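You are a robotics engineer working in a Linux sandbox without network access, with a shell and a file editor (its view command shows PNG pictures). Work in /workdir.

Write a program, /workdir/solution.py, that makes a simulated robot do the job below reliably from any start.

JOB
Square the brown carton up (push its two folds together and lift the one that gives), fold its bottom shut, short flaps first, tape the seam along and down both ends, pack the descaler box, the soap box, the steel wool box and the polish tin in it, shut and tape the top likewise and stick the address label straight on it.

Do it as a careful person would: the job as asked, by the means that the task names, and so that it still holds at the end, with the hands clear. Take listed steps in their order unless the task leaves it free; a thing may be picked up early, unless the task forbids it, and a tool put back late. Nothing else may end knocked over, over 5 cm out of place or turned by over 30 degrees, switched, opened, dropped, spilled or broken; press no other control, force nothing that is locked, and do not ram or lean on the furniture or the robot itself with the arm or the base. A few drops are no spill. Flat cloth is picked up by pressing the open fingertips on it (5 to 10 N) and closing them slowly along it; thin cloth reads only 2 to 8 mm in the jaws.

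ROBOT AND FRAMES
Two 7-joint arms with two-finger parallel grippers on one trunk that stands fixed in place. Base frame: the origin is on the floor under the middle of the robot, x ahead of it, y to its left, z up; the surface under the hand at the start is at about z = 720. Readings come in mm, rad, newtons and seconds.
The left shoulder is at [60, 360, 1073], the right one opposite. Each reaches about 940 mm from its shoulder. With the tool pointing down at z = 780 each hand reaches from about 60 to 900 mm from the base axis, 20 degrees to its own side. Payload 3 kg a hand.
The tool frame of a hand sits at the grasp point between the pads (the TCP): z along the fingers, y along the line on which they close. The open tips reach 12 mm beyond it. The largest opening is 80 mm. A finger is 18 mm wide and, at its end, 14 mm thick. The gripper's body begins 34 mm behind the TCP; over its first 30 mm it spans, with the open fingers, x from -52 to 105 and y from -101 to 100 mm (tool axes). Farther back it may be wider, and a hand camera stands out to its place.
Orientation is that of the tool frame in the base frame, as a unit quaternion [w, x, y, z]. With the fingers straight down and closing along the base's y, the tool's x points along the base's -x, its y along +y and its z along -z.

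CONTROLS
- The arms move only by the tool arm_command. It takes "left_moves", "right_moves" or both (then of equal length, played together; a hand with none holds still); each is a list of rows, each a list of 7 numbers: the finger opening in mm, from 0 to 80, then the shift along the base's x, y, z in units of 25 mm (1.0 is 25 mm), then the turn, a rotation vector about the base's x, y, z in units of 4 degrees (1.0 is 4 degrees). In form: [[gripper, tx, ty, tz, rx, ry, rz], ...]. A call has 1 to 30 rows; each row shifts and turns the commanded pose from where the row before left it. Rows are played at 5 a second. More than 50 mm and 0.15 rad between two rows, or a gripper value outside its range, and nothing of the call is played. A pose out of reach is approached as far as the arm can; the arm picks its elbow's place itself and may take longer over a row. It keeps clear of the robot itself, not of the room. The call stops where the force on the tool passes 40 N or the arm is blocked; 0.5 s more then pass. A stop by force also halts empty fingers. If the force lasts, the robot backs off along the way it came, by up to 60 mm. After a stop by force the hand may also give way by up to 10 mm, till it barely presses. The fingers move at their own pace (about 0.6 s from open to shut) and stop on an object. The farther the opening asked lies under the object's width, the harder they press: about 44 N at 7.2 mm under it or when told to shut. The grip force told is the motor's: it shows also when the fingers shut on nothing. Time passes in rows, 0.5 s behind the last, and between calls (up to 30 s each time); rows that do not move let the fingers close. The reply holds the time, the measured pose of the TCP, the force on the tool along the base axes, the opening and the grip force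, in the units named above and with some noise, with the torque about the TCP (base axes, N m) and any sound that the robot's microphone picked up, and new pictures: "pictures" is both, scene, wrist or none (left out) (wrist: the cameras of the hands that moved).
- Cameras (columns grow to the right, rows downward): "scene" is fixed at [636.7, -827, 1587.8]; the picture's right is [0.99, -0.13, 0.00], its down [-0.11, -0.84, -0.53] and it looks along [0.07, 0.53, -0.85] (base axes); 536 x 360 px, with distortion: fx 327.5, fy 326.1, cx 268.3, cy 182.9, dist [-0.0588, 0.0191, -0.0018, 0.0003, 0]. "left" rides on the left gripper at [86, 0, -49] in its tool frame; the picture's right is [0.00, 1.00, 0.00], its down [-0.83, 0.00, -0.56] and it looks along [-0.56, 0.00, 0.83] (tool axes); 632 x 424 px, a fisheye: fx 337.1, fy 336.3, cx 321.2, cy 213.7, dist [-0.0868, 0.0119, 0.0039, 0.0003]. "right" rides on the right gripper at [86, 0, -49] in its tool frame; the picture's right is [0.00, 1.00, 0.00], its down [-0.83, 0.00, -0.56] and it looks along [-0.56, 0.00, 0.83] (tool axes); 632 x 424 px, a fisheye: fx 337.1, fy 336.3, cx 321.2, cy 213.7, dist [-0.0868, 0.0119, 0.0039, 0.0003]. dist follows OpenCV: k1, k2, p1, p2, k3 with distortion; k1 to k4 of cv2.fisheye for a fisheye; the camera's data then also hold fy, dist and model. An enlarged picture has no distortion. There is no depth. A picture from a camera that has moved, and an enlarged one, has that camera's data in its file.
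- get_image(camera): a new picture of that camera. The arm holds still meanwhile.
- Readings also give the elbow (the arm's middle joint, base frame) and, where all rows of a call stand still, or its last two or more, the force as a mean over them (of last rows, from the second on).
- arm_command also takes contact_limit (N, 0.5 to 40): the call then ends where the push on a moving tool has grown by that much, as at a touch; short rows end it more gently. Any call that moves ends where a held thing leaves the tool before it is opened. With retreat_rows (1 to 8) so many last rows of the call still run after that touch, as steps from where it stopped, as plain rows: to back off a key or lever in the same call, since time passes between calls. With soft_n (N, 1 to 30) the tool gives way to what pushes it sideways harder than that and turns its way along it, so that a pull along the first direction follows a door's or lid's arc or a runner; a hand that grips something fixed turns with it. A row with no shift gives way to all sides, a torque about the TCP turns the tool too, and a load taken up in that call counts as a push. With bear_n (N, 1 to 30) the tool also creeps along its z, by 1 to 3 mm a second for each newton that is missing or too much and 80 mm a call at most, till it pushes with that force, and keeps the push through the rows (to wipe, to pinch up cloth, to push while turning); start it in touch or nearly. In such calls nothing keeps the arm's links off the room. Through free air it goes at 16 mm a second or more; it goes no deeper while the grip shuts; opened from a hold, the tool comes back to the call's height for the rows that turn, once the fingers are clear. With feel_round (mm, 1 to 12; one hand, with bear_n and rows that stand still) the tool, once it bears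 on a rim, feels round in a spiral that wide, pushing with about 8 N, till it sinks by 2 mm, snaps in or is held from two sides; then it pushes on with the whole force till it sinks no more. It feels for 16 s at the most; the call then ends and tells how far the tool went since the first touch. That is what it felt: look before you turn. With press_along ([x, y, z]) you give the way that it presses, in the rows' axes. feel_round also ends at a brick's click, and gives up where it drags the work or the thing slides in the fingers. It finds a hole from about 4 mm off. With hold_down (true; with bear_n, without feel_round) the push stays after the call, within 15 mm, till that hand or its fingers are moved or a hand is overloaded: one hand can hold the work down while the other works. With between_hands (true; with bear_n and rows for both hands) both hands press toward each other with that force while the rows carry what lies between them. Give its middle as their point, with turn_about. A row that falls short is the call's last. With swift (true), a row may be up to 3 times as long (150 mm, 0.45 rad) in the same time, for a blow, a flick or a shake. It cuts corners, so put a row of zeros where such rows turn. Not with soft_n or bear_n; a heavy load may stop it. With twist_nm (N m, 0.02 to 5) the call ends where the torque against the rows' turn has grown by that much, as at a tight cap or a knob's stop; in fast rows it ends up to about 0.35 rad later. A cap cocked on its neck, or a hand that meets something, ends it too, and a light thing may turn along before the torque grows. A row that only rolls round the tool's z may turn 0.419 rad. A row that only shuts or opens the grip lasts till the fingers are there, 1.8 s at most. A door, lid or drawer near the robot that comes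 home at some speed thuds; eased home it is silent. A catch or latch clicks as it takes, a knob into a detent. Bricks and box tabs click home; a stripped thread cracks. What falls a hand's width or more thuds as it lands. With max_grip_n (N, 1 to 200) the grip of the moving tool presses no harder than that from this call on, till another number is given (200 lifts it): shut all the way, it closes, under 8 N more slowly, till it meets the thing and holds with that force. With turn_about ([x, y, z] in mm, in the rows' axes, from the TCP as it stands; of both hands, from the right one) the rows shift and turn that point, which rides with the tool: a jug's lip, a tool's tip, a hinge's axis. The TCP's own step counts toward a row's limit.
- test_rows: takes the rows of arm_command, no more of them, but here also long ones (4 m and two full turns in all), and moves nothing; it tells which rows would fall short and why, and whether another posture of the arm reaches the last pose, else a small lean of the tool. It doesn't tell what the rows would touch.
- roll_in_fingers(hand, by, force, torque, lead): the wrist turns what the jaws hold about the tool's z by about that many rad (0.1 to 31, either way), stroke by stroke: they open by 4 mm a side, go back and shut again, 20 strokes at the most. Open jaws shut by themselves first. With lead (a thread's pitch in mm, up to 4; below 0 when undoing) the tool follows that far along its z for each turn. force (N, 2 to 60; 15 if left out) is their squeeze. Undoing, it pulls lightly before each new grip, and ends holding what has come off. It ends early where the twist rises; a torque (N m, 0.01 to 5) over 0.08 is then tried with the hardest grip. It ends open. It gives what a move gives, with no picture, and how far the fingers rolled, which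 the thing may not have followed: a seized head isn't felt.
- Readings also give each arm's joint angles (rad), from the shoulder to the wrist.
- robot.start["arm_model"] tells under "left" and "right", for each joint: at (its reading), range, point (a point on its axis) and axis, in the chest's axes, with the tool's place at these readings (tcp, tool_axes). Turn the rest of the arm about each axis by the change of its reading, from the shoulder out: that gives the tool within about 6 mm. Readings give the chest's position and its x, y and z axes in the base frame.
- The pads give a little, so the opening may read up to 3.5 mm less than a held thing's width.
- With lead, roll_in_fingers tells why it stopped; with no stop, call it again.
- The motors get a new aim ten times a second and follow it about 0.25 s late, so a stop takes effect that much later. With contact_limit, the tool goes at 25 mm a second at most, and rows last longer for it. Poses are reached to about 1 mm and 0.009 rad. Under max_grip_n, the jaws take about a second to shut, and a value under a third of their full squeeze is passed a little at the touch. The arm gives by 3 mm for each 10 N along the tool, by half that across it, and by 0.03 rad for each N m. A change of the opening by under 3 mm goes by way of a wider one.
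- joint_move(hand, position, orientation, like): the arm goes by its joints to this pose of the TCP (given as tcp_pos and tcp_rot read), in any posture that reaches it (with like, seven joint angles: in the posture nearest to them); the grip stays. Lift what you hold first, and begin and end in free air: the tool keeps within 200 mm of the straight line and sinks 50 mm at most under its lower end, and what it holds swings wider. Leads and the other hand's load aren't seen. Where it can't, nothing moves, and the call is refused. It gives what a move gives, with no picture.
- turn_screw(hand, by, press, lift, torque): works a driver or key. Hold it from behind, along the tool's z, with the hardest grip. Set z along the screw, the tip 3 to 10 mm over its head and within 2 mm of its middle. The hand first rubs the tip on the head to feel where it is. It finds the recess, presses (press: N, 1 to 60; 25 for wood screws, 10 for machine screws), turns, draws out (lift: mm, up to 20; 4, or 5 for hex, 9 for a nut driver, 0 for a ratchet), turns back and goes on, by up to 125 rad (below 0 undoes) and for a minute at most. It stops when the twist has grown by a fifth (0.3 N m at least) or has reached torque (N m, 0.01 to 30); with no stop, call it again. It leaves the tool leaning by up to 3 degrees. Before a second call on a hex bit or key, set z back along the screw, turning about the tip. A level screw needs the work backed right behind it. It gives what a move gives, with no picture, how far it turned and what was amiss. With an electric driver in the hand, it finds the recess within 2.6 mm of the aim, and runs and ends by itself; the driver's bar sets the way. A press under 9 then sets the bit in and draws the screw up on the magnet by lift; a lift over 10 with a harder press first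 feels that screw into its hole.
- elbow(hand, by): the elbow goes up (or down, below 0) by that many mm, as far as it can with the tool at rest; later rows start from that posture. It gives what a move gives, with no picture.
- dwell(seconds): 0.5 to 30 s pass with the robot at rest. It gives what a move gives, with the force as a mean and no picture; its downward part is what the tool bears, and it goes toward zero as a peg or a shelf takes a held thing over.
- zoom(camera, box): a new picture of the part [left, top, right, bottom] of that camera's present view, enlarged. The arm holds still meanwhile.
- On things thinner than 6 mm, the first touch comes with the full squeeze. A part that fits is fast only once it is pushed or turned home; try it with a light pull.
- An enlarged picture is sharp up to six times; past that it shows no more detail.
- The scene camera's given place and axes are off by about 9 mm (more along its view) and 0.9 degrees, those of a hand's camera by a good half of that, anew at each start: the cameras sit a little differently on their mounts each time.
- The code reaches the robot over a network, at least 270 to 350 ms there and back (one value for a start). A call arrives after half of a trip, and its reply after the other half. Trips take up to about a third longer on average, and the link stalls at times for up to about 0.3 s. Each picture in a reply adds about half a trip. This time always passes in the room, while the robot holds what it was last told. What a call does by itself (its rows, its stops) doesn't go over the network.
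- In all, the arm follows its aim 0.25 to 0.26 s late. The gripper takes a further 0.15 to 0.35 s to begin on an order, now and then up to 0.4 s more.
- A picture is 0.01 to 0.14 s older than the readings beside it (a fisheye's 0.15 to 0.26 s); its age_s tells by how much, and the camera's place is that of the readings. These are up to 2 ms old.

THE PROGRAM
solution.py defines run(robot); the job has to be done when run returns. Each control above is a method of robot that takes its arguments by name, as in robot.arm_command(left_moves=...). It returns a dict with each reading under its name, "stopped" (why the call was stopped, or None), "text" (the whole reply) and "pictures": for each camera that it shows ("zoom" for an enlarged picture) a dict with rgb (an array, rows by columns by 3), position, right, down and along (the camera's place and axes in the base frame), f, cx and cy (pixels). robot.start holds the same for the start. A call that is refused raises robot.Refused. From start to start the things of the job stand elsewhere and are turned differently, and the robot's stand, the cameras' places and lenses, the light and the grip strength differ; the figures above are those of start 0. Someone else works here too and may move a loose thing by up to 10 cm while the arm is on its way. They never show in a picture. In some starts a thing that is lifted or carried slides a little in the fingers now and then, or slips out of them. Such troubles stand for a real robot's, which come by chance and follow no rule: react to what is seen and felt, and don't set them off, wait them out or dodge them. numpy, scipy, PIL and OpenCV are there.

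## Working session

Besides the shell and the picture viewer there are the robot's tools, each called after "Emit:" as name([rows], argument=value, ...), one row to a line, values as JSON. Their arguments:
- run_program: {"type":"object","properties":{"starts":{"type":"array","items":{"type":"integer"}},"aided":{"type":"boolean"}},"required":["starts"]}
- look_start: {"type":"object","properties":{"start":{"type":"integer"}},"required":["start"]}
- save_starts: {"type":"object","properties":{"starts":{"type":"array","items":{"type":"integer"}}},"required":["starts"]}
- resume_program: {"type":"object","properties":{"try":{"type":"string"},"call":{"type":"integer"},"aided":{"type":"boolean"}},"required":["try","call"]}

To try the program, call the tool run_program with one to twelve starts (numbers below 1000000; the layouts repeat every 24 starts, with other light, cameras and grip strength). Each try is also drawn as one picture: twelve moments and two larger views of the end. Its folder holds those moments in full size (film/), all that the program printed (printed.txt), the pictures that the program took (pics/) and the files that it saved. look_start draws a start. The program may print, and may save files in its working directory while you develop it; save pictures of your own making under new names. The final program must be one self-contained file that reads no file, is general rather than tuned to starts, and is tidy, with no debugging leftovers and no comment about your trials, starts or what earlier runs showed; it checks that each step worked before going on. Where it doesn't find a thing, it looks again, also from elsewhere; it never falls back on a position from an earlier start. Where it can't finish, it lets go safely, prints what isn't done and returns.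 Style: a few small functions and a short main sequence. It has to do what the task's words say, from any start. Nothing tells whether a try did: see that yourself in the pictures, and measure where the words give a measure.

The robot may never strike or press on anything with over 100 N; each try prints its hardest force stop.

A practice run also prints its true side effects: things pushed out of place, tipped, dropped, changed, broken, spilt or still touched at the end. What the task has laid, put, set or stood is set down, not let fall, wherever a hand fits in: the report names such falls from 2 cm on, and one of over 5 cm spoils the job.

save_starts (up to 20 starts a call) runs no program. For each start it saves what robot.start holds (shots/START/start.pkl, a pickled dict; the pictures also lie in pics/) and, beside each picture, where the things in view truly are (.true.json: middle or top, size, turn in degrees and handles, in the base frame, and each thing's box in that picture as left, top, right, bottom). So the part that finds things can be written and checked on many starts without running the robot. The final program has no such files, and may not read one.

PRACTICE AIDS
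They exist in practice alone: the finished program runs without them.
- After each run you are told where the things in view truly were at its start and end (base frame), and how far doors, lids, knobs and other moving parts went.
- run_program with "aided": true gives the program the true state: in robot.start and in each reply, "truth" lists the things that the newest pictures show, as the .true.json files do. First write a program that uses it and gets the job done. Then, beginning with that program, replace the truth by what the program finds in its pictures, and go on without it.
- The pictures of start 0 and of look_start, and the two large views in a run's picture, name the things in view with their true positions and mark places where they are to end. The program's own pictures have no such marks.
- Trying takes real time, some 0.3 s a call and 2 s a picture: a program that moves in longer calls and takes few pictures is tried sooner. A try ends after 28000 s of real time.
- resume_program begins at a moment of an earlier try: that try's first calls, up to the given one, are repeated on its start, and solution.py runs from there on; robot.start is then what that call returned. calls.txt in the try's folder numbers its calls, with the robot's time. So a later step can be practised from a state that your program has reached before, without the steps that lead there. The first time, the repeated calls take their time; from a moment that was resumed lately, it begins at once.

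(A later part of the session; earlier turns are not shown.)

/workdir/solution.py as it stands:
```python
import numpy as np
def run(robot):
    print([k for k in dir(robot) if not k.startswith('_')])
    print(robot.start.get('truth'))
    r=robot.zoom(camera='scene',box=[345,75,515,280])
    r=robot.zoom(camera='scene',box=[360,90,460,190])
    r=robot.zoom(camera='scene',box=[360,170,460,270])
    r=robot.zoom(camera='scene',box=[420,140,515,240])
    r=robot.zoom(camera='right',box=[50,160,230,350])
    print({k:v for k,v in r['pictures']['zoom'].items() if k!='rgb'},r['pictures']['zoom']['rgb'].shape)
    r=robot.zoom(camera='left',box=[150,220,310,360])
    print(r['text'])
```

```bash
cd /workdir; ls -R runs/004_start0; cat runs/004_start0/calls.txt; head -c 600 runs/004_start0/printed.txt
```

```text
runs/004_start0:
calls.txt
film
film.png
pics
printed.txt
solution.py

runs/004_start0/film:
00_0s.png
01_0s.png
02_0s.png
03_0s.png
04_0s.png
05_0s.png
06_3s.png
07_3s.png
08_3s.png
09_3s.png
10_3s.png
11_3s.png

runs/004_start0/pics:
000_left.json
000_left.png
000_right.json
000_right.png
000_scene.json
000_scene.png
001_zoom.json
001_zoom.png
002_zoom.json
002_zoom.png
003_zoom.json
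003_zoom.png
004_zoom.json
004_zoom.png
005_zoom.json
005_zoom.png
006_zoom.json
006_zoom.png
1 0.2 s zoom
2 0.7 s zoom
3 1.2 s zoom
4 1.7 s zoom
5 2.1 s zoom
6 2.6 s zoom
['Refused', 'start']
[{'name': 'brown carton', 'centre': [672.0, -384.0, 722.0], 'size': [240.0, 101.0, 4.0], 'yaw': -93.0, 'tilt': 0, 'foot_top_z': [720.0, 723.0]}, {'name': 'descaler box', 'centre': [629.0, -163.0, 751.0], 'size': [95.0, 45.0, 50.0], 'yaw': 173.0, 'tilt': 0, 'foot_top_z': [726.0, 776.0]}, {'name': 'brown carton inside', 'top': [627.0, -382.0, 808.0], 'size': [228.0, 158.0], 'yaw': -93.0}, {'name': 'soap box', 'centre': [738.0, -177.0, 742.0], 'size': [85.0, 54.0, 32.0], 'yaw': 173.0, 'tilt': 0, 'foot_top_z': [726.0, 758.0]}, {'name': 'steel wool box', 'centre': [641.0, -71.0
```

```bash
cd /workdir; cat > dev/tile.py <<'E'
import sys,cv2,numpy as np
# tile.py out cols width files...
out,cols,w=sys.argv[1],int(sys.argv[2]),int(sys.argv[3])
ims=[]
for f in sys.argv[4:]:
    im=cv2.imread(f); h=int(im.shape[0]*w/im.shape[1]); im=cv2.resize(im,(w,h),interpolation=cv2.INTER_AREA if w<im.shape[1] else cv2.INTER_CUBIC)
    cv2.putText(im,f.split('/')[-1][:-4],(3,14),0,0.45,(0,255,255),1); ims.append(im)
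rows=[]
for i in range(0,len(ims),cols):
    r=ims[i:i+cols]; H=max(a.shape[0] for a in r)
    r=[np.pad(a,((0,H-a.shape[0]),(0,0),(0,0))) for a in r]
    while len(r)<cols: r.append(r[0]*0)
    rows.append(np.hstack(r))
cv2.imwrite(out,np.vstack(rows))
E
python3 dev/tile.py view/a.png 3 560 runs/004_start0/pics/00[1-6]_zoom.png
```

```text
(no output)
```

View /workdir/view/a.png

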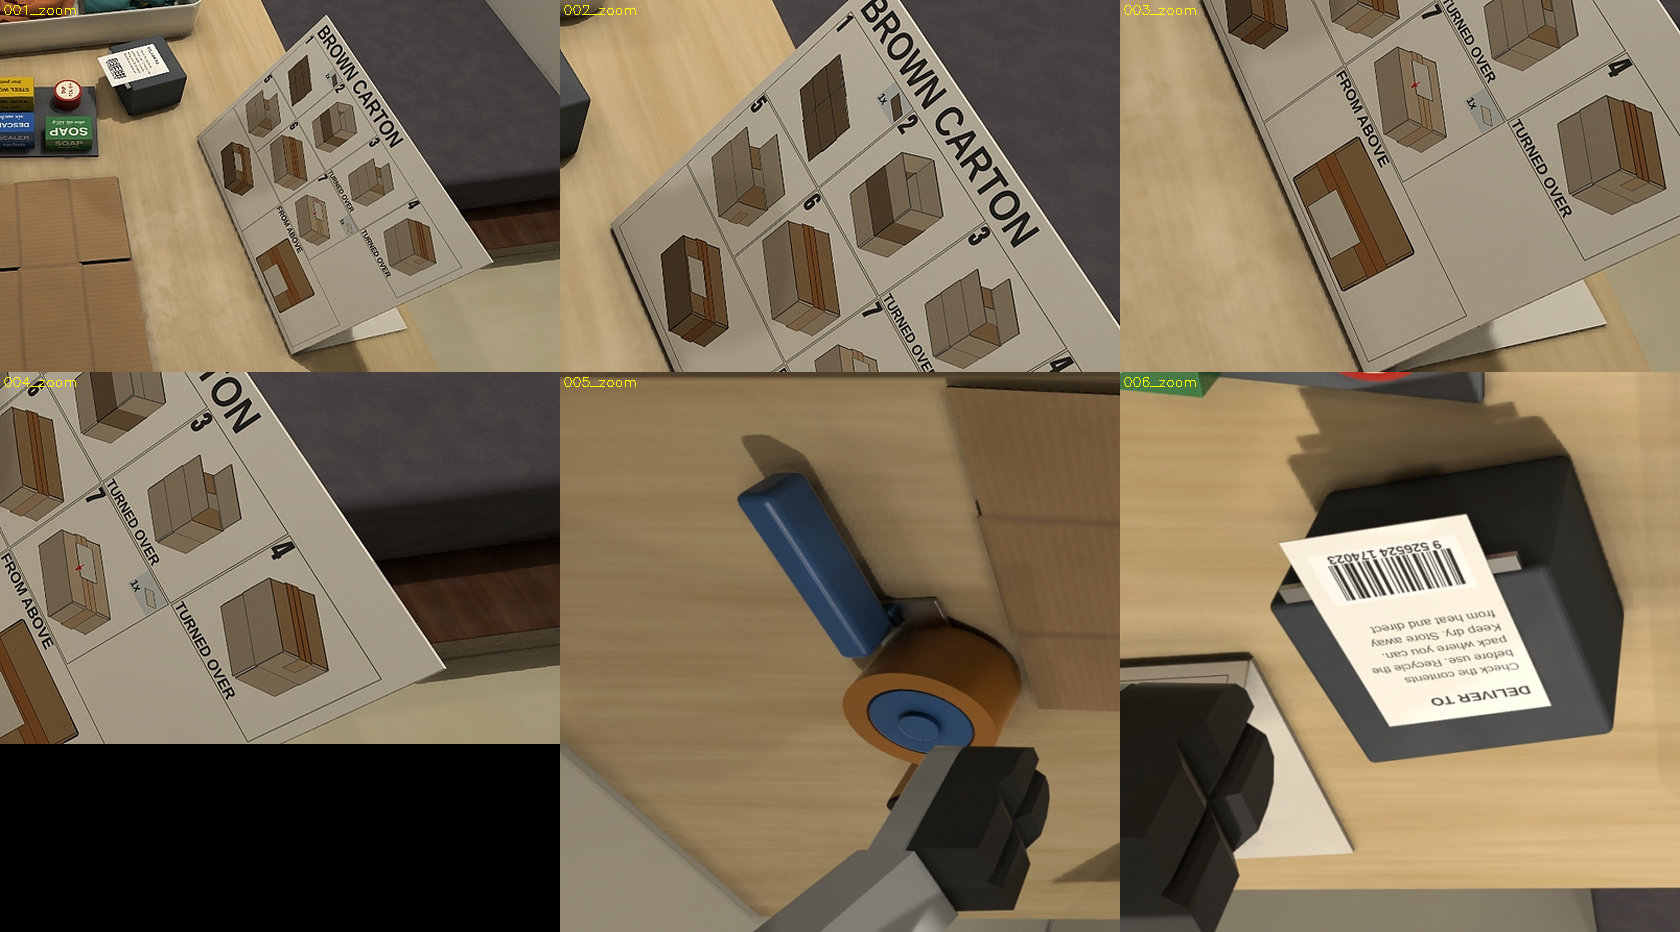

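```bash
cd /workdir; cat > dev/lib0.py <<'E'
import numpy as np, cv2, pickle
from scipy.spatial.transform import Rotation as Rot
np.set_printoptions(precision=1,suppress=True,linewidth=200)
A=lambda *v: np.array(v if len(v)>1 else v[0],float)
def unit(v): v=np.asarray(v,float); return v/np.linalg.norm(v)
def rot(axis,deg): return Rot.from_rotvec(unit(axis)*np.radians(deg)).as_matrix()
def frame(z,y=None,x=None):
    z=unit(z)
    if y is not None:
        y=unit(y-np.dot(y,z)*z); x=np.cross(y,z)
    else:
        x=unit(x-np.dot(x,z)*z); y=np.cross(z,x)
    return np.column_stack([x,y,z])
X,Y,Z=np.eye(3)
DOWN=frame(-Z,Y)
class Bot:
    def __init__(s,robot):
        s.r=robot; s.last=robot.start; s.grip={h:min(80,max(0,robot.start.get(h+'_opening',80))) for h in('left','right')}; s.n=0
        s.st=dict(robot.start)
    def upd(s,r):
        s.n+=1; s.last=r; s.st.update(r); return r
    def pos(s,h): return A(s.st[h+'_tcp_pos'])
    def R(s,h):
        q=s.st[h+'_tcp_rot']; return Rot.from_quat([q[1],q[2],q[3],q[0]]).as_matrix()
    def F(s,h): return A(s.st[h+'_contact_force'])
    def M(s,h): return A(s.st[h+'_moment'])
    def q(s,h): return A(s.st[h+'_joint angles'])
    def gap(s,h): return s.st[h+'_opening']
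    def follow(s,paths,step=45,astep=0.14,tail=0,**kw):
        "paths: hand -> list of (pos,R,grip), equal length"
        rows={h:[] for h in paths}; cur={h:(s.pos(h),s.R(h)) for h in paths}
        for i in range(len(next(iter(paths.values())))):
            d={}
            for h,P in paths.items():
                p,R,g=P[i]; p=cur[h][0] if p is None else A(p); R=cur[h][1] if R is None else R
                if g is not None: s.grip[h]=g
                d[h]=(p-cur[h][0],Rot.from_matrix(R@cur[h][1].T).as_rotvec()); cur[h]=(p,R)
            n=max(1,*[int(np.ceil(max(np.linalg.norm(a)/step,np.linalg.norm(b)/astep))) for a,b in d.values()])
            for h,(a,b) in d.items(): rows[h]+=[[float(s.grip[h]),*(a/n/25).tolist(),*(np.degrees(b)/n/4).tolist()]]*n
        for h in rows: rows[h]+=[[float(s.grip[h]),0,0,0,0,0,0]]*tail
        N=len(next(iter(rows.values())))
        for i in range(0,N,30):
            k=dict(kw)
            if i+30<N: k.pop('pictures',None)
            r=s.upd(s.r.arm_command(**{h+'_moves':v[i:i+30] for h,v in rows.items()},**k))
            if r['stopped']: print('  STOP',s.n,r['stopped']); break
        return r
    def move(s,h,p=None,R=None,g=None,**kw): return s.follow({h:[(p,R,g)]},**kw)
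    def by(s,h,d,**kw): return s.move(h,s.pos(h)+A(d),**kw)
    def jmove(s,h,p,R,**kw):
        q=Rot.from_matrix(R).as_quat()
        return s.upd(s.r.joint_move(hand=h,position=[float(v) for v in p],orientation=[q[3],q[0],q[1],q[2]],**kw))
    def img(s,c):
        r=s.r.get_image(camera=c); s.upd(r); return r['pictures'][c]
    def zoom(s,c,box):
        r=s.r.zoom(camera=c,box=[int(v) for v in box]); s.upd(r); return r['pictures']['zoom']
    def show(s,tag='',hands=('left','right')):
        for h in hands: print(f'[{s.n}] {tag} {h[0]} p',s.pos(h),'F',s.F(h),'M',np.round(s.M(h),2).tolist(),'gap',s.gap(h),'q',np.round(s.q(h),2).tolist())
    def look(s,h,target,d,dist,x=None,go=True):
        "camera looking along d at target from dist; x: rough picture-up direction"
        d=unit(d); up=unit(x-np.dot(x,d)*d); down=-up; right=np.cross(down,d)
        Rc=np.column_stack([right,down,d]); Tc=np.column_stack([[0,1,0],unit([-.8267,0,-.5626]),unit([-.5626,0,.8267])])
        R=Rc@Tc.T; p=A(target)-d*dist-R@A(86,0,-49)
        if go: s.move(h,p,R)
        return p,R
def ray(p,u,v):
    x,y=(u-p['cx'])/p['f'],(v-p['cy'])/p.get('fy',p['f'])
    if p.get('model')=='fisheye':
        rd=np.hypot(x,y); k=p['dist']; t=rd
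        for _ in range(20): t=rd/(1+k[0]*t**2+k[1]*t**4+k[2]*t**6+k[3]*t**8)
        sc=np.sin(t)/max(rd,1e-9); d=(x*sc,y*sc,np.cos(t))
    elif p.get('model')=='radial':
        x,y=cv2.undistortPoints(np.array([[[x,y]]],float),np.eye(3),np.array(p['dist'],float))[0,0]; d=(x,y,1)
    else: d=(x,y,1)
    return unit(d[0]*A(p['right'])+d[1]*A(p['down'])+d[2]*A(p['along']))
def onz(p,u,v,z):
    d=ray(p,u,v); o=A(p['position']); return o+d*(z-o[2])/d[2]
def proj(p,P):
    P=np.asarray(P,float)-A(p['position']); x,y,z=P@A(p['right']),P@A(p['down']),P@A(p['along'])
    if p.get('model')=='fisheye':
        r=np.maximum(np.hypot(x,y),1e-9); t=np.arctan2(r,z); k=p['dist']; sc=t*(1+k[0]*t**2+k[1]*t**4+k[2]*t**6+k[3]*t**8)/r; x,y=x*sc,y*sc
    else:
        x,y=x/z,y/z
        if p.get('model')=='radial':
            k=p['dist']; r2=x*x+y*y; f=1+k[0]*r2+k[1]*r2**2; x,y=x*f+2*k[2]*x*y+k[3]*(r2+2*x*x),y*f+k[2]*(r2+2*y*y)+2*k[3]*x*y
    return np.stack([p['cx']+p['f']*x,p['cy']+p.get('fy',p['f'])*y],-1)
def truth(r): return {t['name']:t for t in r.get('truth',[])}
E
cat > dev/u.py <<'E'
import sys,json; sys.path.insert(0,'/workdir/dev')
from lib0 import *
def load(f):
    f=f.replace('.png','')
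    p=json.load(open(f+'.json')); p['rgb']=cv2.imread(f+'.png')[:,:,::-1].copy(); return p
def tri(obs):
    M=np.zeros((3,3)); b=np.zeros(3); L=[]
    for p,u,v in obs:
        d=ray(p,u,v); N=np.eye(3)-np.outer(d,d); M+=N; b+=N@A(p['position']); L.append((N,A(p['position'])))
    x=np.linalg.solve(M,b); return x,[round(float(np.linalg.norm(N@(x-o))),1) for N,o in L]
E
python3 -c "
import sys; sys.path.insert(0,'dev')
from u import *
p=load('shots/0/pics/000_right'); s=load('shots/0/pics/000_scene')
print(tri([(p,135,305),(s,321,327)]))
print(onz(p,90,188,760), onz(s,371,345,780))
print(onz(s,403,272,720),onz(s,350,152,720))
"
cat > dev/e1.py <<'E'
def run(robot):
    b=Bot(robot); h='right'
    b.look(h,(1050,-400,840),(1,0.0,-.55),420,Z) if 0 else None
    b.move(h,(700,-420,950),rot(Y,-30)@DOWN); b.show()
    b.zoom(h,[120,0,520,330]); b.img(h)
    G=A(690,-770,760)
    b.look(h,G,-Z,260,-X); b.show(); b.img(h); b.zoom(h,[150,40,490,340])
    for d,dist in (((1,0,-.7),260),((0,-1,-.6),260),((0.7,0.7,-.7),260),((-0.3,1,-.8),260),((-.6,-1,-.9),260)):
        d=A(d); 
        p,R=b.look(h,G,d,dist,-Z,go=False)
        try: 
            b.move(h,b.pos(h)+A(0,0,60)); b.jmove(h,p,R)
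        except robot.Refused as e: print(e); continue
        b.show(); b.zoom(h,[150,60,490,340])
E
cat dev/lib0.py dev/e1.py > solution.py
```

```text
(array([ 762.8, -737.7,  783.9]), [12.2, 12.2])
[ 570.7 -756.1  760. ] [ 876.2 -782.6  780. ]
[1032.6 -616.   720. ] [ 996.9 -198.   720. ]
```

```bash
cd /workdir; sed -i 's/G=A(690,-770,760)/G=A(730,-750,760)/' dev/e1.py; cat dev/lib0.py dev/e1.py > solution.py
```

```text
(no output)
```

Emit:
run_program(starts=[0])

```text
start 0: the program ran to its end; ended at 32 s after 20 calls; force stops 0; side effects: none; picture: runs/005_start0/film.png
truly, at the start (base frame, mm): brown carton middle [672.0, -384.0, 722.0], turned -93.0 degrees; descaler box middle [629.0, -163.0, 751.0], turned 173.0 degrees; brown carton inside top [627.0, -382.0, 808.0], turned -93.0 degrees; soap box middle [738.0, -177.0, 742.0], turned 173.0 degrees; steel wool box middle [641.0, -71.0, 747.0], turned 173.0 degrees; polish tin middle [750.0, -85.0, 741.0], turned 83.0 degrees; address label middle [875.0, -74.0, 795.0], turned -79.0 degrees; brown carton back bottom flap middle [570.0, -549.0, 732.0], turned to 0.0 degrees (shut 90.0, open 0.0); brown carton front bottom flap middle [578.0, -380.0, 722.0], turned to 0.0 degrees (shut 90.0, open 0.0); brown carton left bottom flap middle [584.0, -345.0, 729.0], turned to 0.0 degrees (shut 90.0, open 0.0); orange t-shirt middle [678.0, 215.0, 751.0]; brown carton back wall middle [664.0, -554.0, 732.0], turned to 178.0 degrees (shut 90.0, open 0.0); grey board middle [689.0, -125.0, 723.0], turned 83.0 degrees; brown carton left wall middle [673.0, -349.0, 729.0], turned to 2.0 degrees (shut 90.0, open 0.0); wash basket middle [800.0, 205.0, 762.0], turned -90.0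 degrees; label feeder middle [900.0, -69.0, 757.0], turned -79.0 degrees
truly, at the end (base frame, mm): brown carton middle [672.0, -384.0, 722.0], turned -93.0 degrees; descaler box middle [629.0, -163.0, 751.0], turned 173.0 degrees; brown carton inside top [627.0, -382.0, 808.0], turned -93.0 degrees; soap box middle [738.0, -177.0, 742.0], turned 173.0 degrees; steel wool box middle [641.0, -71.0, 747.0], turned 173.0 degrees; polish tin middle [750.0, -85.0, 741.0], turned 83.0 degrees; address label middle [875.0, -74.0, 795.0], turned -79.0 degrees; blue tape gun middle [726.0, -752.0, 749.0], turned 3.0 degrees; brown carton back top flap middle [757.0, -558.0, 732.0], turned to 0.0 degrees (shut 90.0, open 0.0); brown carton back wall middle [664.0, -554.0, 732.0], turned to 178.0 degrees (shut 90.0, open 0.0); brown carton back bottom flap middle [570.0, -549.0, 732.0], turned to 0.0 degrees (shut 90.0, open 0.0); orange t-shirt middle [678.0, 215.0, 751.0]; brown carton front top flap middle [765.0, -388.0, 722.0], turned to 0.0 degrees (shut 90.0, open 0.0); grey board middle [689.0, -125.0, 723.0], turned 83.0 degrees; brown carton left top flap middle [763.0, -353.0, 729.0], turned to 0.0 degrees (shut 90.0, open 0.0); wash basket middle [800.0, 205.0, 762.0], turned -90.0 degrees
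truly, parts that move: brown carton back bottom flap turns from 90 (shut) to 0 (open) degrees: 0 at the start, 0 to 0 on the way, 0 at the end; brown carton front bottom flap turns from 90 (shut) to 0 (open) degrees: 0 at the start, 0 to 0 on the way, 0 at the end; brown carton left bottom flap turns from 90 (shut) to 0 (open) degrees: 0 at the start, 0 to 0 on the way, 0 at the end; brown carton back wall turns from 90 (shut) to 0 (open) degrees: 178 at the start, 178 to 178 on the way, 178 at the end; brown carton left wall turns from 90 (shut) to 0 (open) degrees: 2 at the start, 2 to 2 on the way, 2 at the end; brown carton front top flap turns from 90 (shut) to 0 (open) degrees: 0 at the start, 0 to 0 on the way, 0 at the end; brown carton left top flap turns from 90 (shut) to 0 (open) degrees: 0 at the start, 0 to 0 on the way, 0 at the end; brown carton back top flap turns from 90 (shut) to 0 (open) degrees: 0 at the start, 0 to 0 on the way, 0 at the end
[1]  l p [ 656.1   39.2 1014.5] F [-0.8  0.4 -0.3] M [-0.01, 0.01, 0.01] gap 79.9 q [0.44, 0.44, 0.07, 1.6, -0.03, 1.1, 0.51]
[1]  r p [ 701.  -421.2  950.8] F [-1.1  0.2 -0.2] M [0.02, -0.03, -0.03] gap 80.0 q [-0.18, 0.3, 0.1, 2.21, 0.16, 0.11, -0.24]
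[4]  l p [ 656.1   39.1 1014.7] F [ 0.  -0.1  0.2] M [-0.04, 0.04, 0.01] gap 79.9 q [0.44, 0.44, 0.07, 1.6, -0.03, 1.1, 0.51]
[4]  r p [ 752.  -651.7  937.8] F [ 0.6  0.4 -0.3] M [-0.02, 0.01, 0.0] gap 80.0 q [-0.35, 1.22, -0.08, 0.43, -0.03, 1.73, -0.39]
[8]  l p [ 655.9   39.1 1014.5] F [-0.4 -0.5 -0.2] M [0.01, -0.02, -0.01] gap 79.9 q [0.44, 0.44, 0.07, 1.6, -0.03, 1.1, 0.51]
[8]  r p [ 614.7 -750.4  893.9] F [ 0.1 -0.4 -0.4] M [-0.03, 0.03, -0.02] gap 80.0 q [-0.64, 0.51, 0.02, 1.92, 0.47, 0.46, -1.03]
[11]  l p [ 656.    39.1 1014.5] F [ 0.   0.2 -0.6] M [0.01, 0.03, 0.03] gap 79.9 q [0.44, 0.44, 0.07, 1.6, -0.03, 1.1, 0.51]
[11]  r p [ 729.7 -625.7  885.1] F [-1.2  1.2  0.2] M [-0.02, 0.02, -0.02] gap 80.0 q [0.16, 0.78, -0.56, 1.61, -0.04, 0.72, 1.36]
[14]  l p [ 656.    39.  1014.6] F [0.4 0.5 0.3] M [0.0, -0.02, -0.02] gap 79.9 q [0.44, 0.44, 0.07, 1.6, -0.03, 1.1, 0.51]
[14]  r p [ 648.7 -830.8  894.5] F [1.3 0.2 0. ] M [-0.01, 0.0, 0.01] gap 80.0 q [-0.95, 0.87, 0.29, 1.28, 0.17, 1.02, -1.63]
it found no way there; nothing moved
[18]  l p [ 656.    39.1 1014.5] F [-0.1  1.2 -0.7] M [-0.01, 0.0, -0.03] gap 79.9 q [0.44, 0.44, 0.07, 1.6, -0.03, 1.1, 0.51]
[18]  r p [ 785.6 -656.5  898.9] F [ 0.6 -0.3  0.3] M [-0.02, 0.02, 0.0] gap 80.0 q [0.08, 1.31, -1.03, 0.78, 0.68, 1.4, 1.58]
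```

```bash
cd /workdir; ls runs/005_start0/pics/*.png; python3 dev/tile.py view/a.png 3 630 $(ls runs/005_start0/pics/*.png | grep -v 000_)
```

```text
runs/005_start0/pics/000_left.png
runs/005_start0/pics/000_right.png
runs/005_start0/pics/000_scene.png
runs/005_start0/pics/002_zoom.png
runs/005_start0/pics/003_right.png
runs/005_start0/pics/006_right.png
runs/005_start0/pics/007_zoom.png
runs/005_start0/pics/011_zoom.png
runs/005_start0/pics/015_zoom.png
runs/005_start0/pics/019_zoom.png
runs/005_start0/pics/025_zoom.png
```

View /workdir/view/a.png

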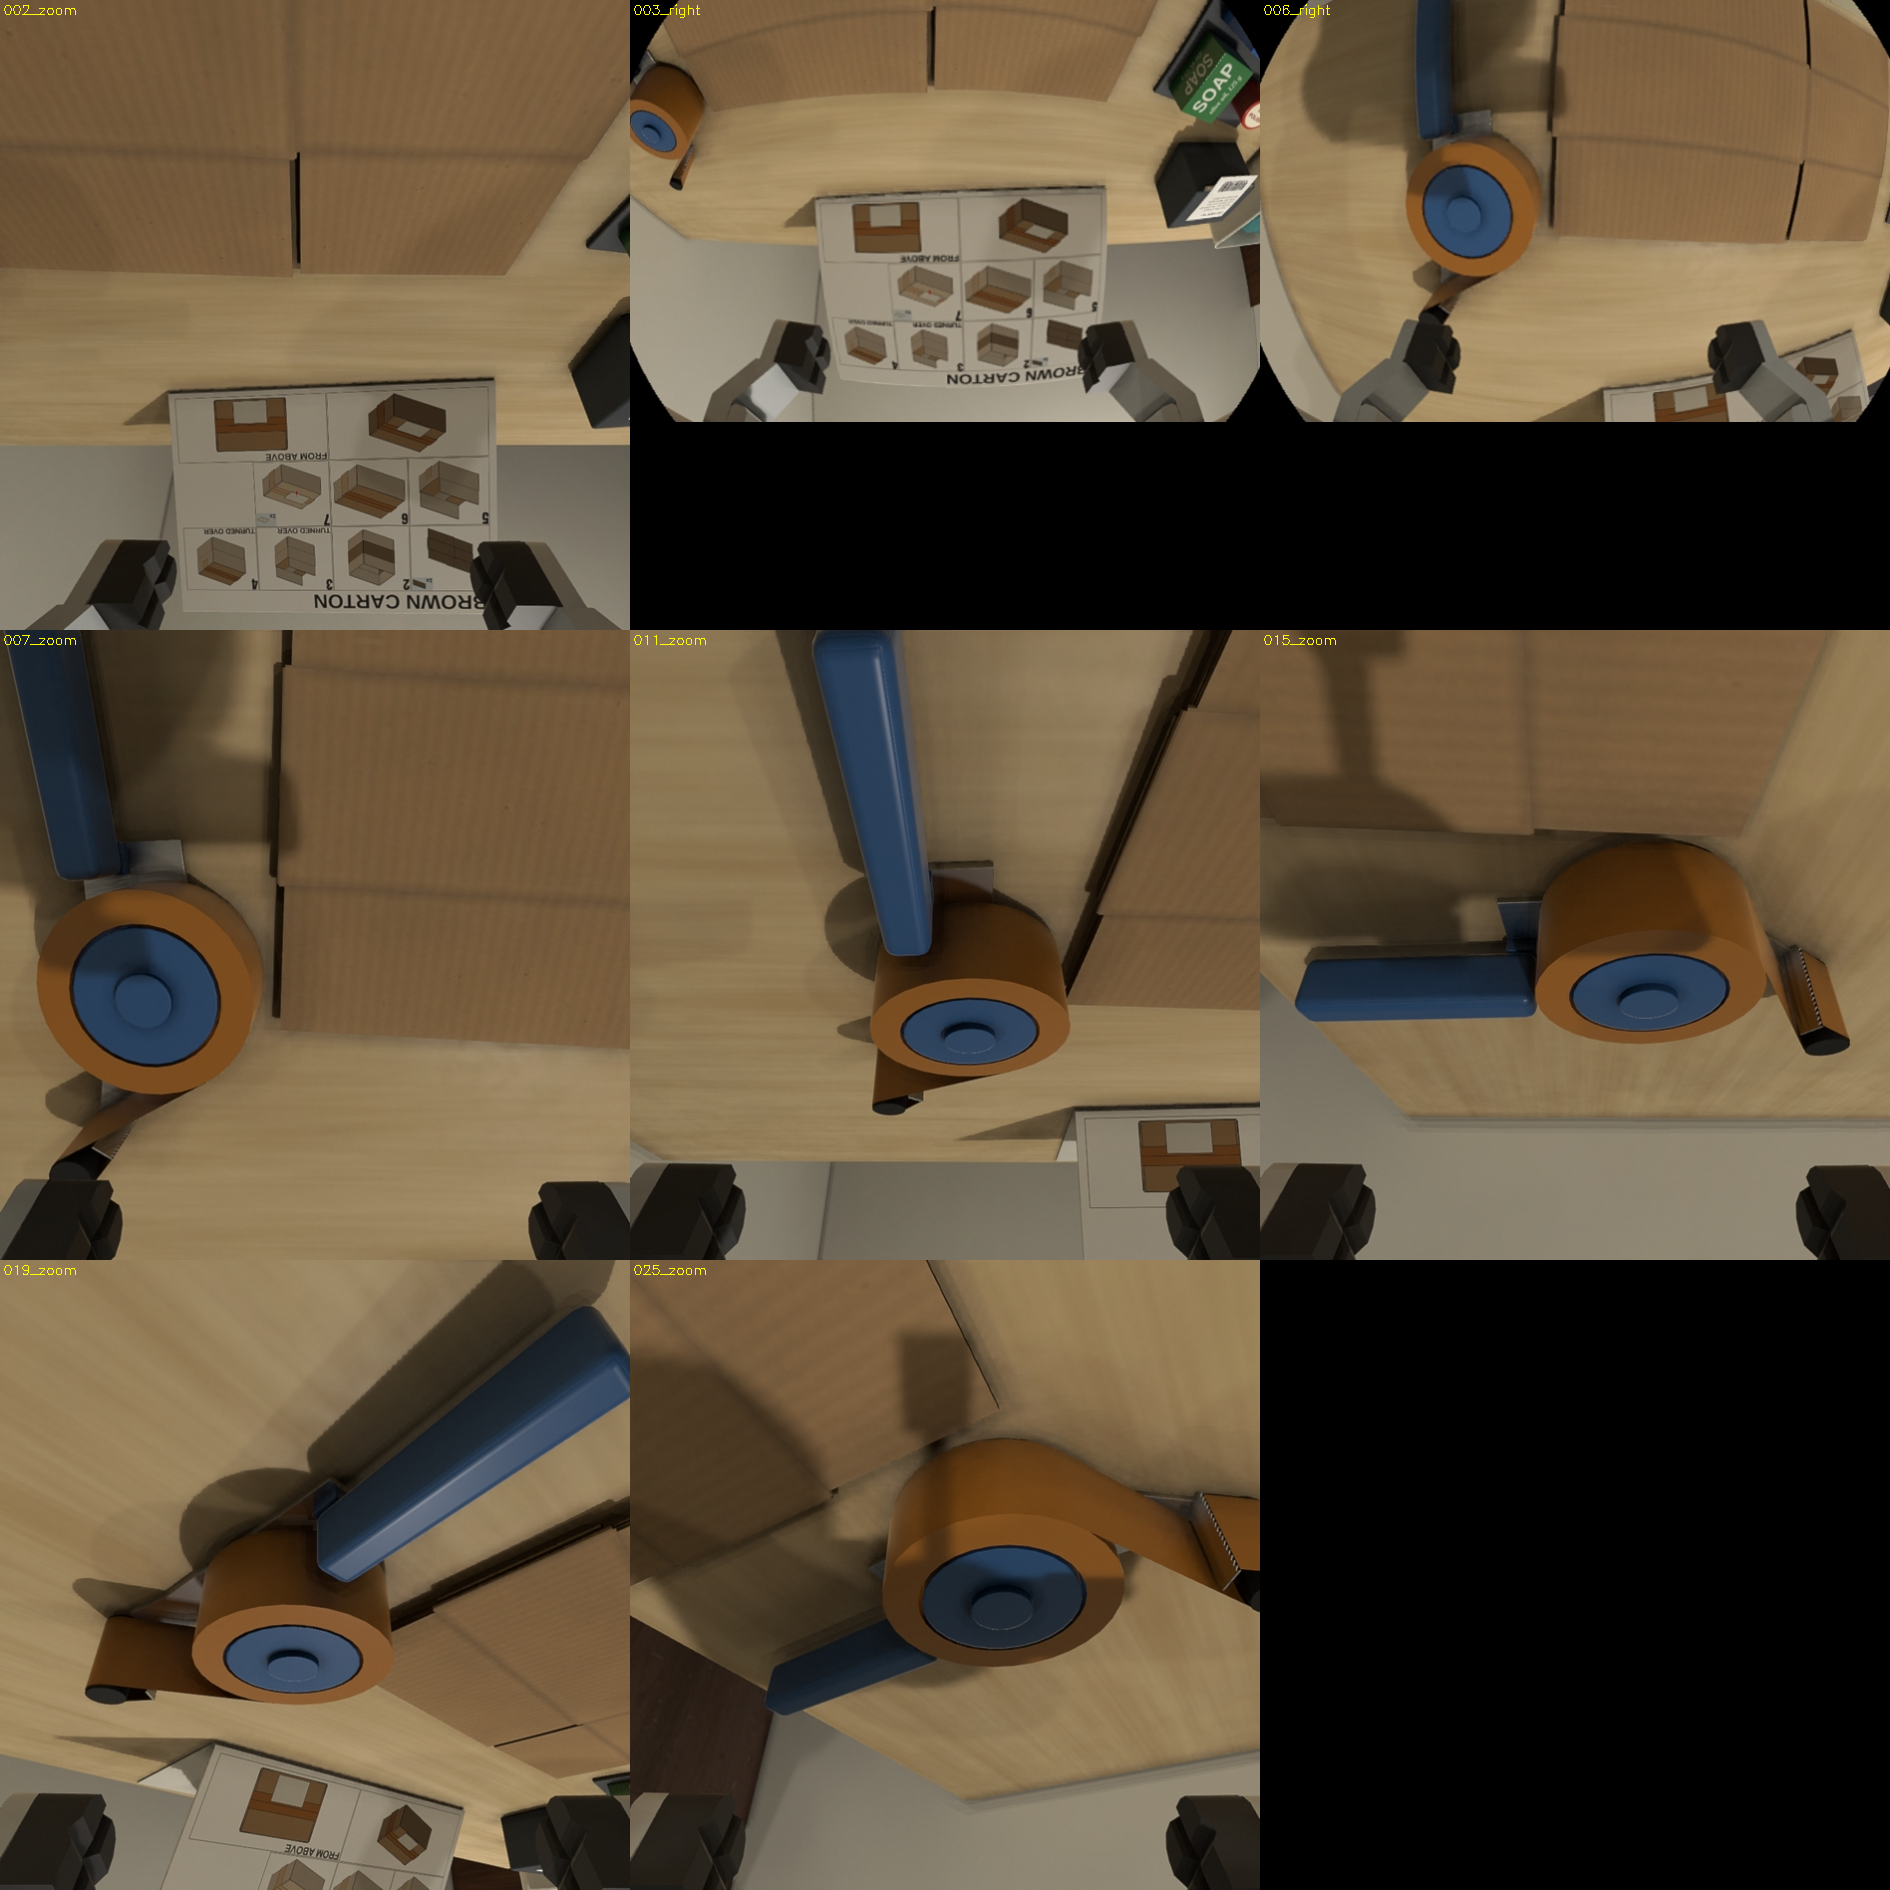

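```bash
cd /workdir; cat > dev/e1.py <<'E'
def run(robot):
    b=Bot(robot); h='right'
    b.move(h,(800,-420,900),rot(Y,-35)@DOWN)
    p=b.img(h)
    C=proj(p,[(1010,-600,720),(1000,-200,720)]); print(C)
    b.zoom(h,[100,100,330,300]); b.zoom(h,[310,100,540,300]);b.zoom(h,[200,240,420,400])
    b.move(h,(700,-600,950),DOWN)
    b.move(h,(720,-780,900),DOWN); b.img(h); print(truth(b.last).get('blue tape gun'))
    N=A(845,-775,750)
    for d,dist,up in (((0.4,0,-1),170,-X),((0,-1,-.6),170,-Z),((0.5,-1,-.5),170,-Z),((0.7,0.7,-.7),170,-Z),((-.5,-1,-.7),170,-Z)):
        d=A(d); 
        p,R=b.look(h,N,d,dist,up,go=False)
        try: 
            b.move(h,b.pos(h)+A(0,0,60)); b.jmove(h,p+A(0,0,50),R); b.move(h,p,R)
        except robot.Refused as e: print(e); continue
        b.show(hands=[h]); b.zoom(h,[220,110,420,310])
E
cat dev/lib0.py dev/e1.py > solution.py
```

```text
(no output)
```

Emit:
run_program(starts=[0], aided=true)

```text
start 0: the program ran to its end; ended at 21 s after 20 calls; force stops 0; side effects: none; picture: runs/006_start0/film.png
truly, at the start (base frame, mm): brown carton middle [672.0, -384.0, 722.0], turned -93.0 degrees; descaler box middle [629.0, -163.0, 751.0], turned 173.0 degrees; brown carton inside top [627.0, -382.0, 808.0], turned -93.0 degrees; soap box middle [738.0, -177.0, 742.0], turned 173.0 degrees; steel wool box middle [641.0, -71.0, 747.0], turned 173.0 degrees; polish tin middle [750.0, -85.0, 741.0], turned 83.0 degrees; address label middle [875.0, -74.0, 795.0], turned -79.0 degrees; brown carton back bottom flap middle [570.0, -549.0, 732.0], turned to 0.0 degrees (shut 90.0, open 0.0); brown carton front bottom flap middle [578.0, -380.0, 722.0], turned to 0.0 degrees (shut 90.0, open 0.0);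 brown carton left bottom flap middle [584.0, -345.0, 729.0], turned to 0.0 degrees (shut 90.0, open 0.0); orange t-shirt middle [678.0, 215.0, 751.0]; brown carton back wall middle [664.0, -554.0, 732.0], turned to 178.0 degrees (shut 90.0, open 0.0); grey board middle [689.0, -125.0, 723.0], turned 83.0 degrees; brown carton left wall middle [673.0, -349.0, 729.0], turned to 2.0 degrees (shut 90.0, open 0.0); wash basket middle [800.0, 205.0, 762.0], turned -90.0 degrees; label feeder middle [900.0, -69.0, 757.0], turned -79.0 degrees
truly, at the end (base frame, mm): brown carton middle [672.0, -384.0, 722.0], turned -93.0 degrees; descaler box middle [629.0, -163.0, 751.0], turned 173.0 degrees; brown carton inside top [627.0, -382.0, 808.0], turned -93.0 degrees; soap box middle [738.0, -177.0, 742.0], turned 173.0 degrees; steel wool box middle [641.0, -71.0, 747.0], turned 173.0 degrees; polish tin middle [750.0, -85.0, 741.0], turned 83.0 degrees; address label middle [875.0, -74.0, 795.0], turned -79.0 degrees; blue tape gun middle [726.0, -752.0, 749.0], turned 3.0 degrees; brown carton back top flap middle [757.0, -558.0, 732.0], turned to 0.0 degrees (shut 90.0, open 0.0); brown carton back wall middle [664.0, -554.0, 732.0], turned to 178.0 degrees (shut 90.0, open 0.0); orange t-shirt middle [678.0, 215.0, 751.0]; grey board middle [689.0, -125.0, 723.0], turned 83.0 degrees; wash basket middle [800.0, 205.0, 762.0], turned -90.0 degrees; label feeder middle [900.0, -69.0, 757.0], turned -79.0 degrees; brown carton back bottom flap middle [570.0, -549.0, 732.0], turned to 0.0 degrees (shut 90.0, open 0.0); brown carton front top flap middle [765.0, -388.0, 722.0], turned to 0.0 degrees (shut 90.0, open 0.0)
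truly, parts that move: brown carton back bottom flap turns from 90 (shut) to 0 (open) degrees: 0 at the start, 0 to 0 on the way, 0 at the end; brown carton front bottom flap turns from 90 (shut) to 0 (open) degrees: 0 at the start, 0 to 0 on the way, 0 at the end; brown carton left bottom flap turns from 90 (shut) to 0 (open) degrees: 0 at the start, 0 to 0 on the way, 0 at the end; brown carton back wall turns from 90 (shut) to 0 (open) degrees: 178 at the start, 178 to 178 on the way, 178 at the end; brown carton left wall turns from 90 (shut) to 0 (open) degrees: 2 at the start, 2 to 2 on the way, 2 at the end; brown carton front top flap turns from 90 (shut) to 0 (open) degrees: 0 at the start, 0 to 0 on the way, 0 at the end; brown carton left top flap turns from 90 (shut) to 0 (open) degrees: 0 at the start, 0 to 0 on the way, 0 at the end; brown carton back top flap turns from 90 (shut) to 0 (open) degrees: 0 at the start, 0 to 0 on the way, 0 at the end
[[163.4 167.6]
 [507.9 166.3]]
{'name': 'blue tape gun', 'centre': [726.0, -752.0, 749.0], 'size': [307.0, 125.0, 58.0], 'yaw': 3.0, 'tilt': 0, 'foot_top_z': [720.0, 778.0], 'handles': [[633.0, -774.0, 749.0]]}
it found no way there; nothing moved
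it found no way there; nothing moved
[13]  r p [ 819.7 -724.   824.6] F [-0.6 -0.5 -0.6] M [0.02, 0.01, -0.01] gap 80.0 q [0.08, 1.35, -0.85, 1.05, 0.63, 0.61, 0.59]
it found no way there; nothing moved
it found no way there; nothing moved
```

```bash
cd /workdir; python3 - <<'E'
import cv2,glob,numpy as np
f=sorted(glob.glob('runs/006_start0/pics/*zoom.png')); print(f, glob.glob('runs/006_start0/pics/*right.png'))
ims=[cv2.imread(a) for a in f]
for i in range(3): ims[i]=ims[i][::-1,::-1]
cv2.imwrite('view/a.png',np.vstack([np.hstack([ims[1],ims[0]]),np.hstack(ims[2:4])]))
E
```

```text
['runs/006_start0/pics/003_zoom.png', 'runs/006_start0/pics/004_zoom.png', 'runs/006_start0/pics/005_zoom.png', 'runs/006_start0/pics/019_zoom.png'] ['runs/006_start0/pics/000_right.png', 'runs/006_start0/pics/002_right.png', 'runs/006_start0/pics/009_right.png']
```

View /workdir/view/a.png

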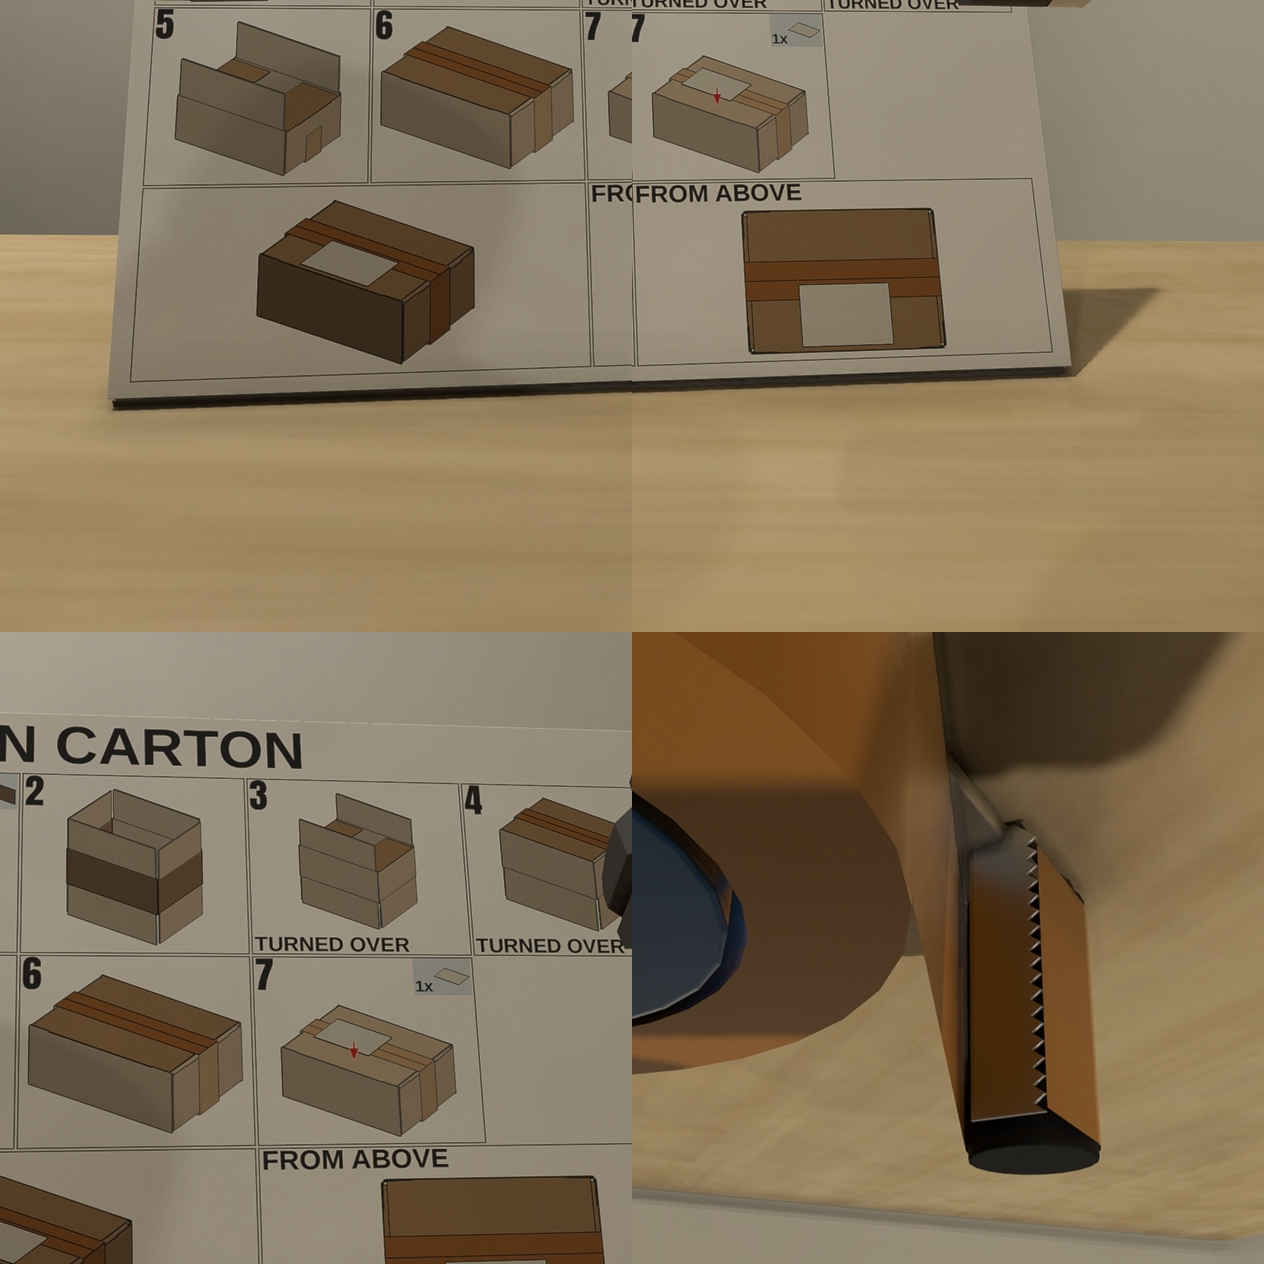

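```bash
cd /workdir; cat >> dev/u.py <<'E'
def ortho(p,o,ex,ey,w,h,s=1):
    "picture of the plane through o; columns along ex, rows along ey; w,h mm; s px/mm"
    u,v=np.meshgrid(np.arange(int(w*s))/s-w/2,np.arange(int(h*s))/s-h/2)
    P=A(o)+u[...,None]*A(ex)+v[...,None]*A(ey); q=proj(p,P).astype(np.float32)
    return cv2.remap(p['rgb'],q[...,0],q[...,1],cv2.INTER_CUBIC)
def save(f,im): cv2.imwrite(f,np.ascontiguousarray(im[:,:,::-1]))
E
python3 -c "
import sys; sys.path.insert(0,'dev')
from u import *
p=load('runs/006_start0/pics/009_right'); print(p['position'])
q=load('runs/005_start0/pics/006_right'); print(q['position'])
r=load('runs/005_start0/pics/015_zoom')
ims=[]
for a in (p,q,r):
  im=ortho(a,(726,-752,776),rot(Z,3)@X,rot(Z,3)@-Y,360,160,4).copy()
  for i in range(0,1440,80): cv2.line(im,(i,0),(i,640),(255,255,255) if i!=720 else (255,0,0),1)
  for i in range(0,640,80): cv2.line(im,(0,i),(1440,i),(255,255,255) if i!=320 else (255,0,0),1)
  ims.append(im)
save('view/a.png',np.vstack(ims))
"
```

```text
[633.2, -777.0, 948.3]
[681.6, -651.2, 1006.8]
```

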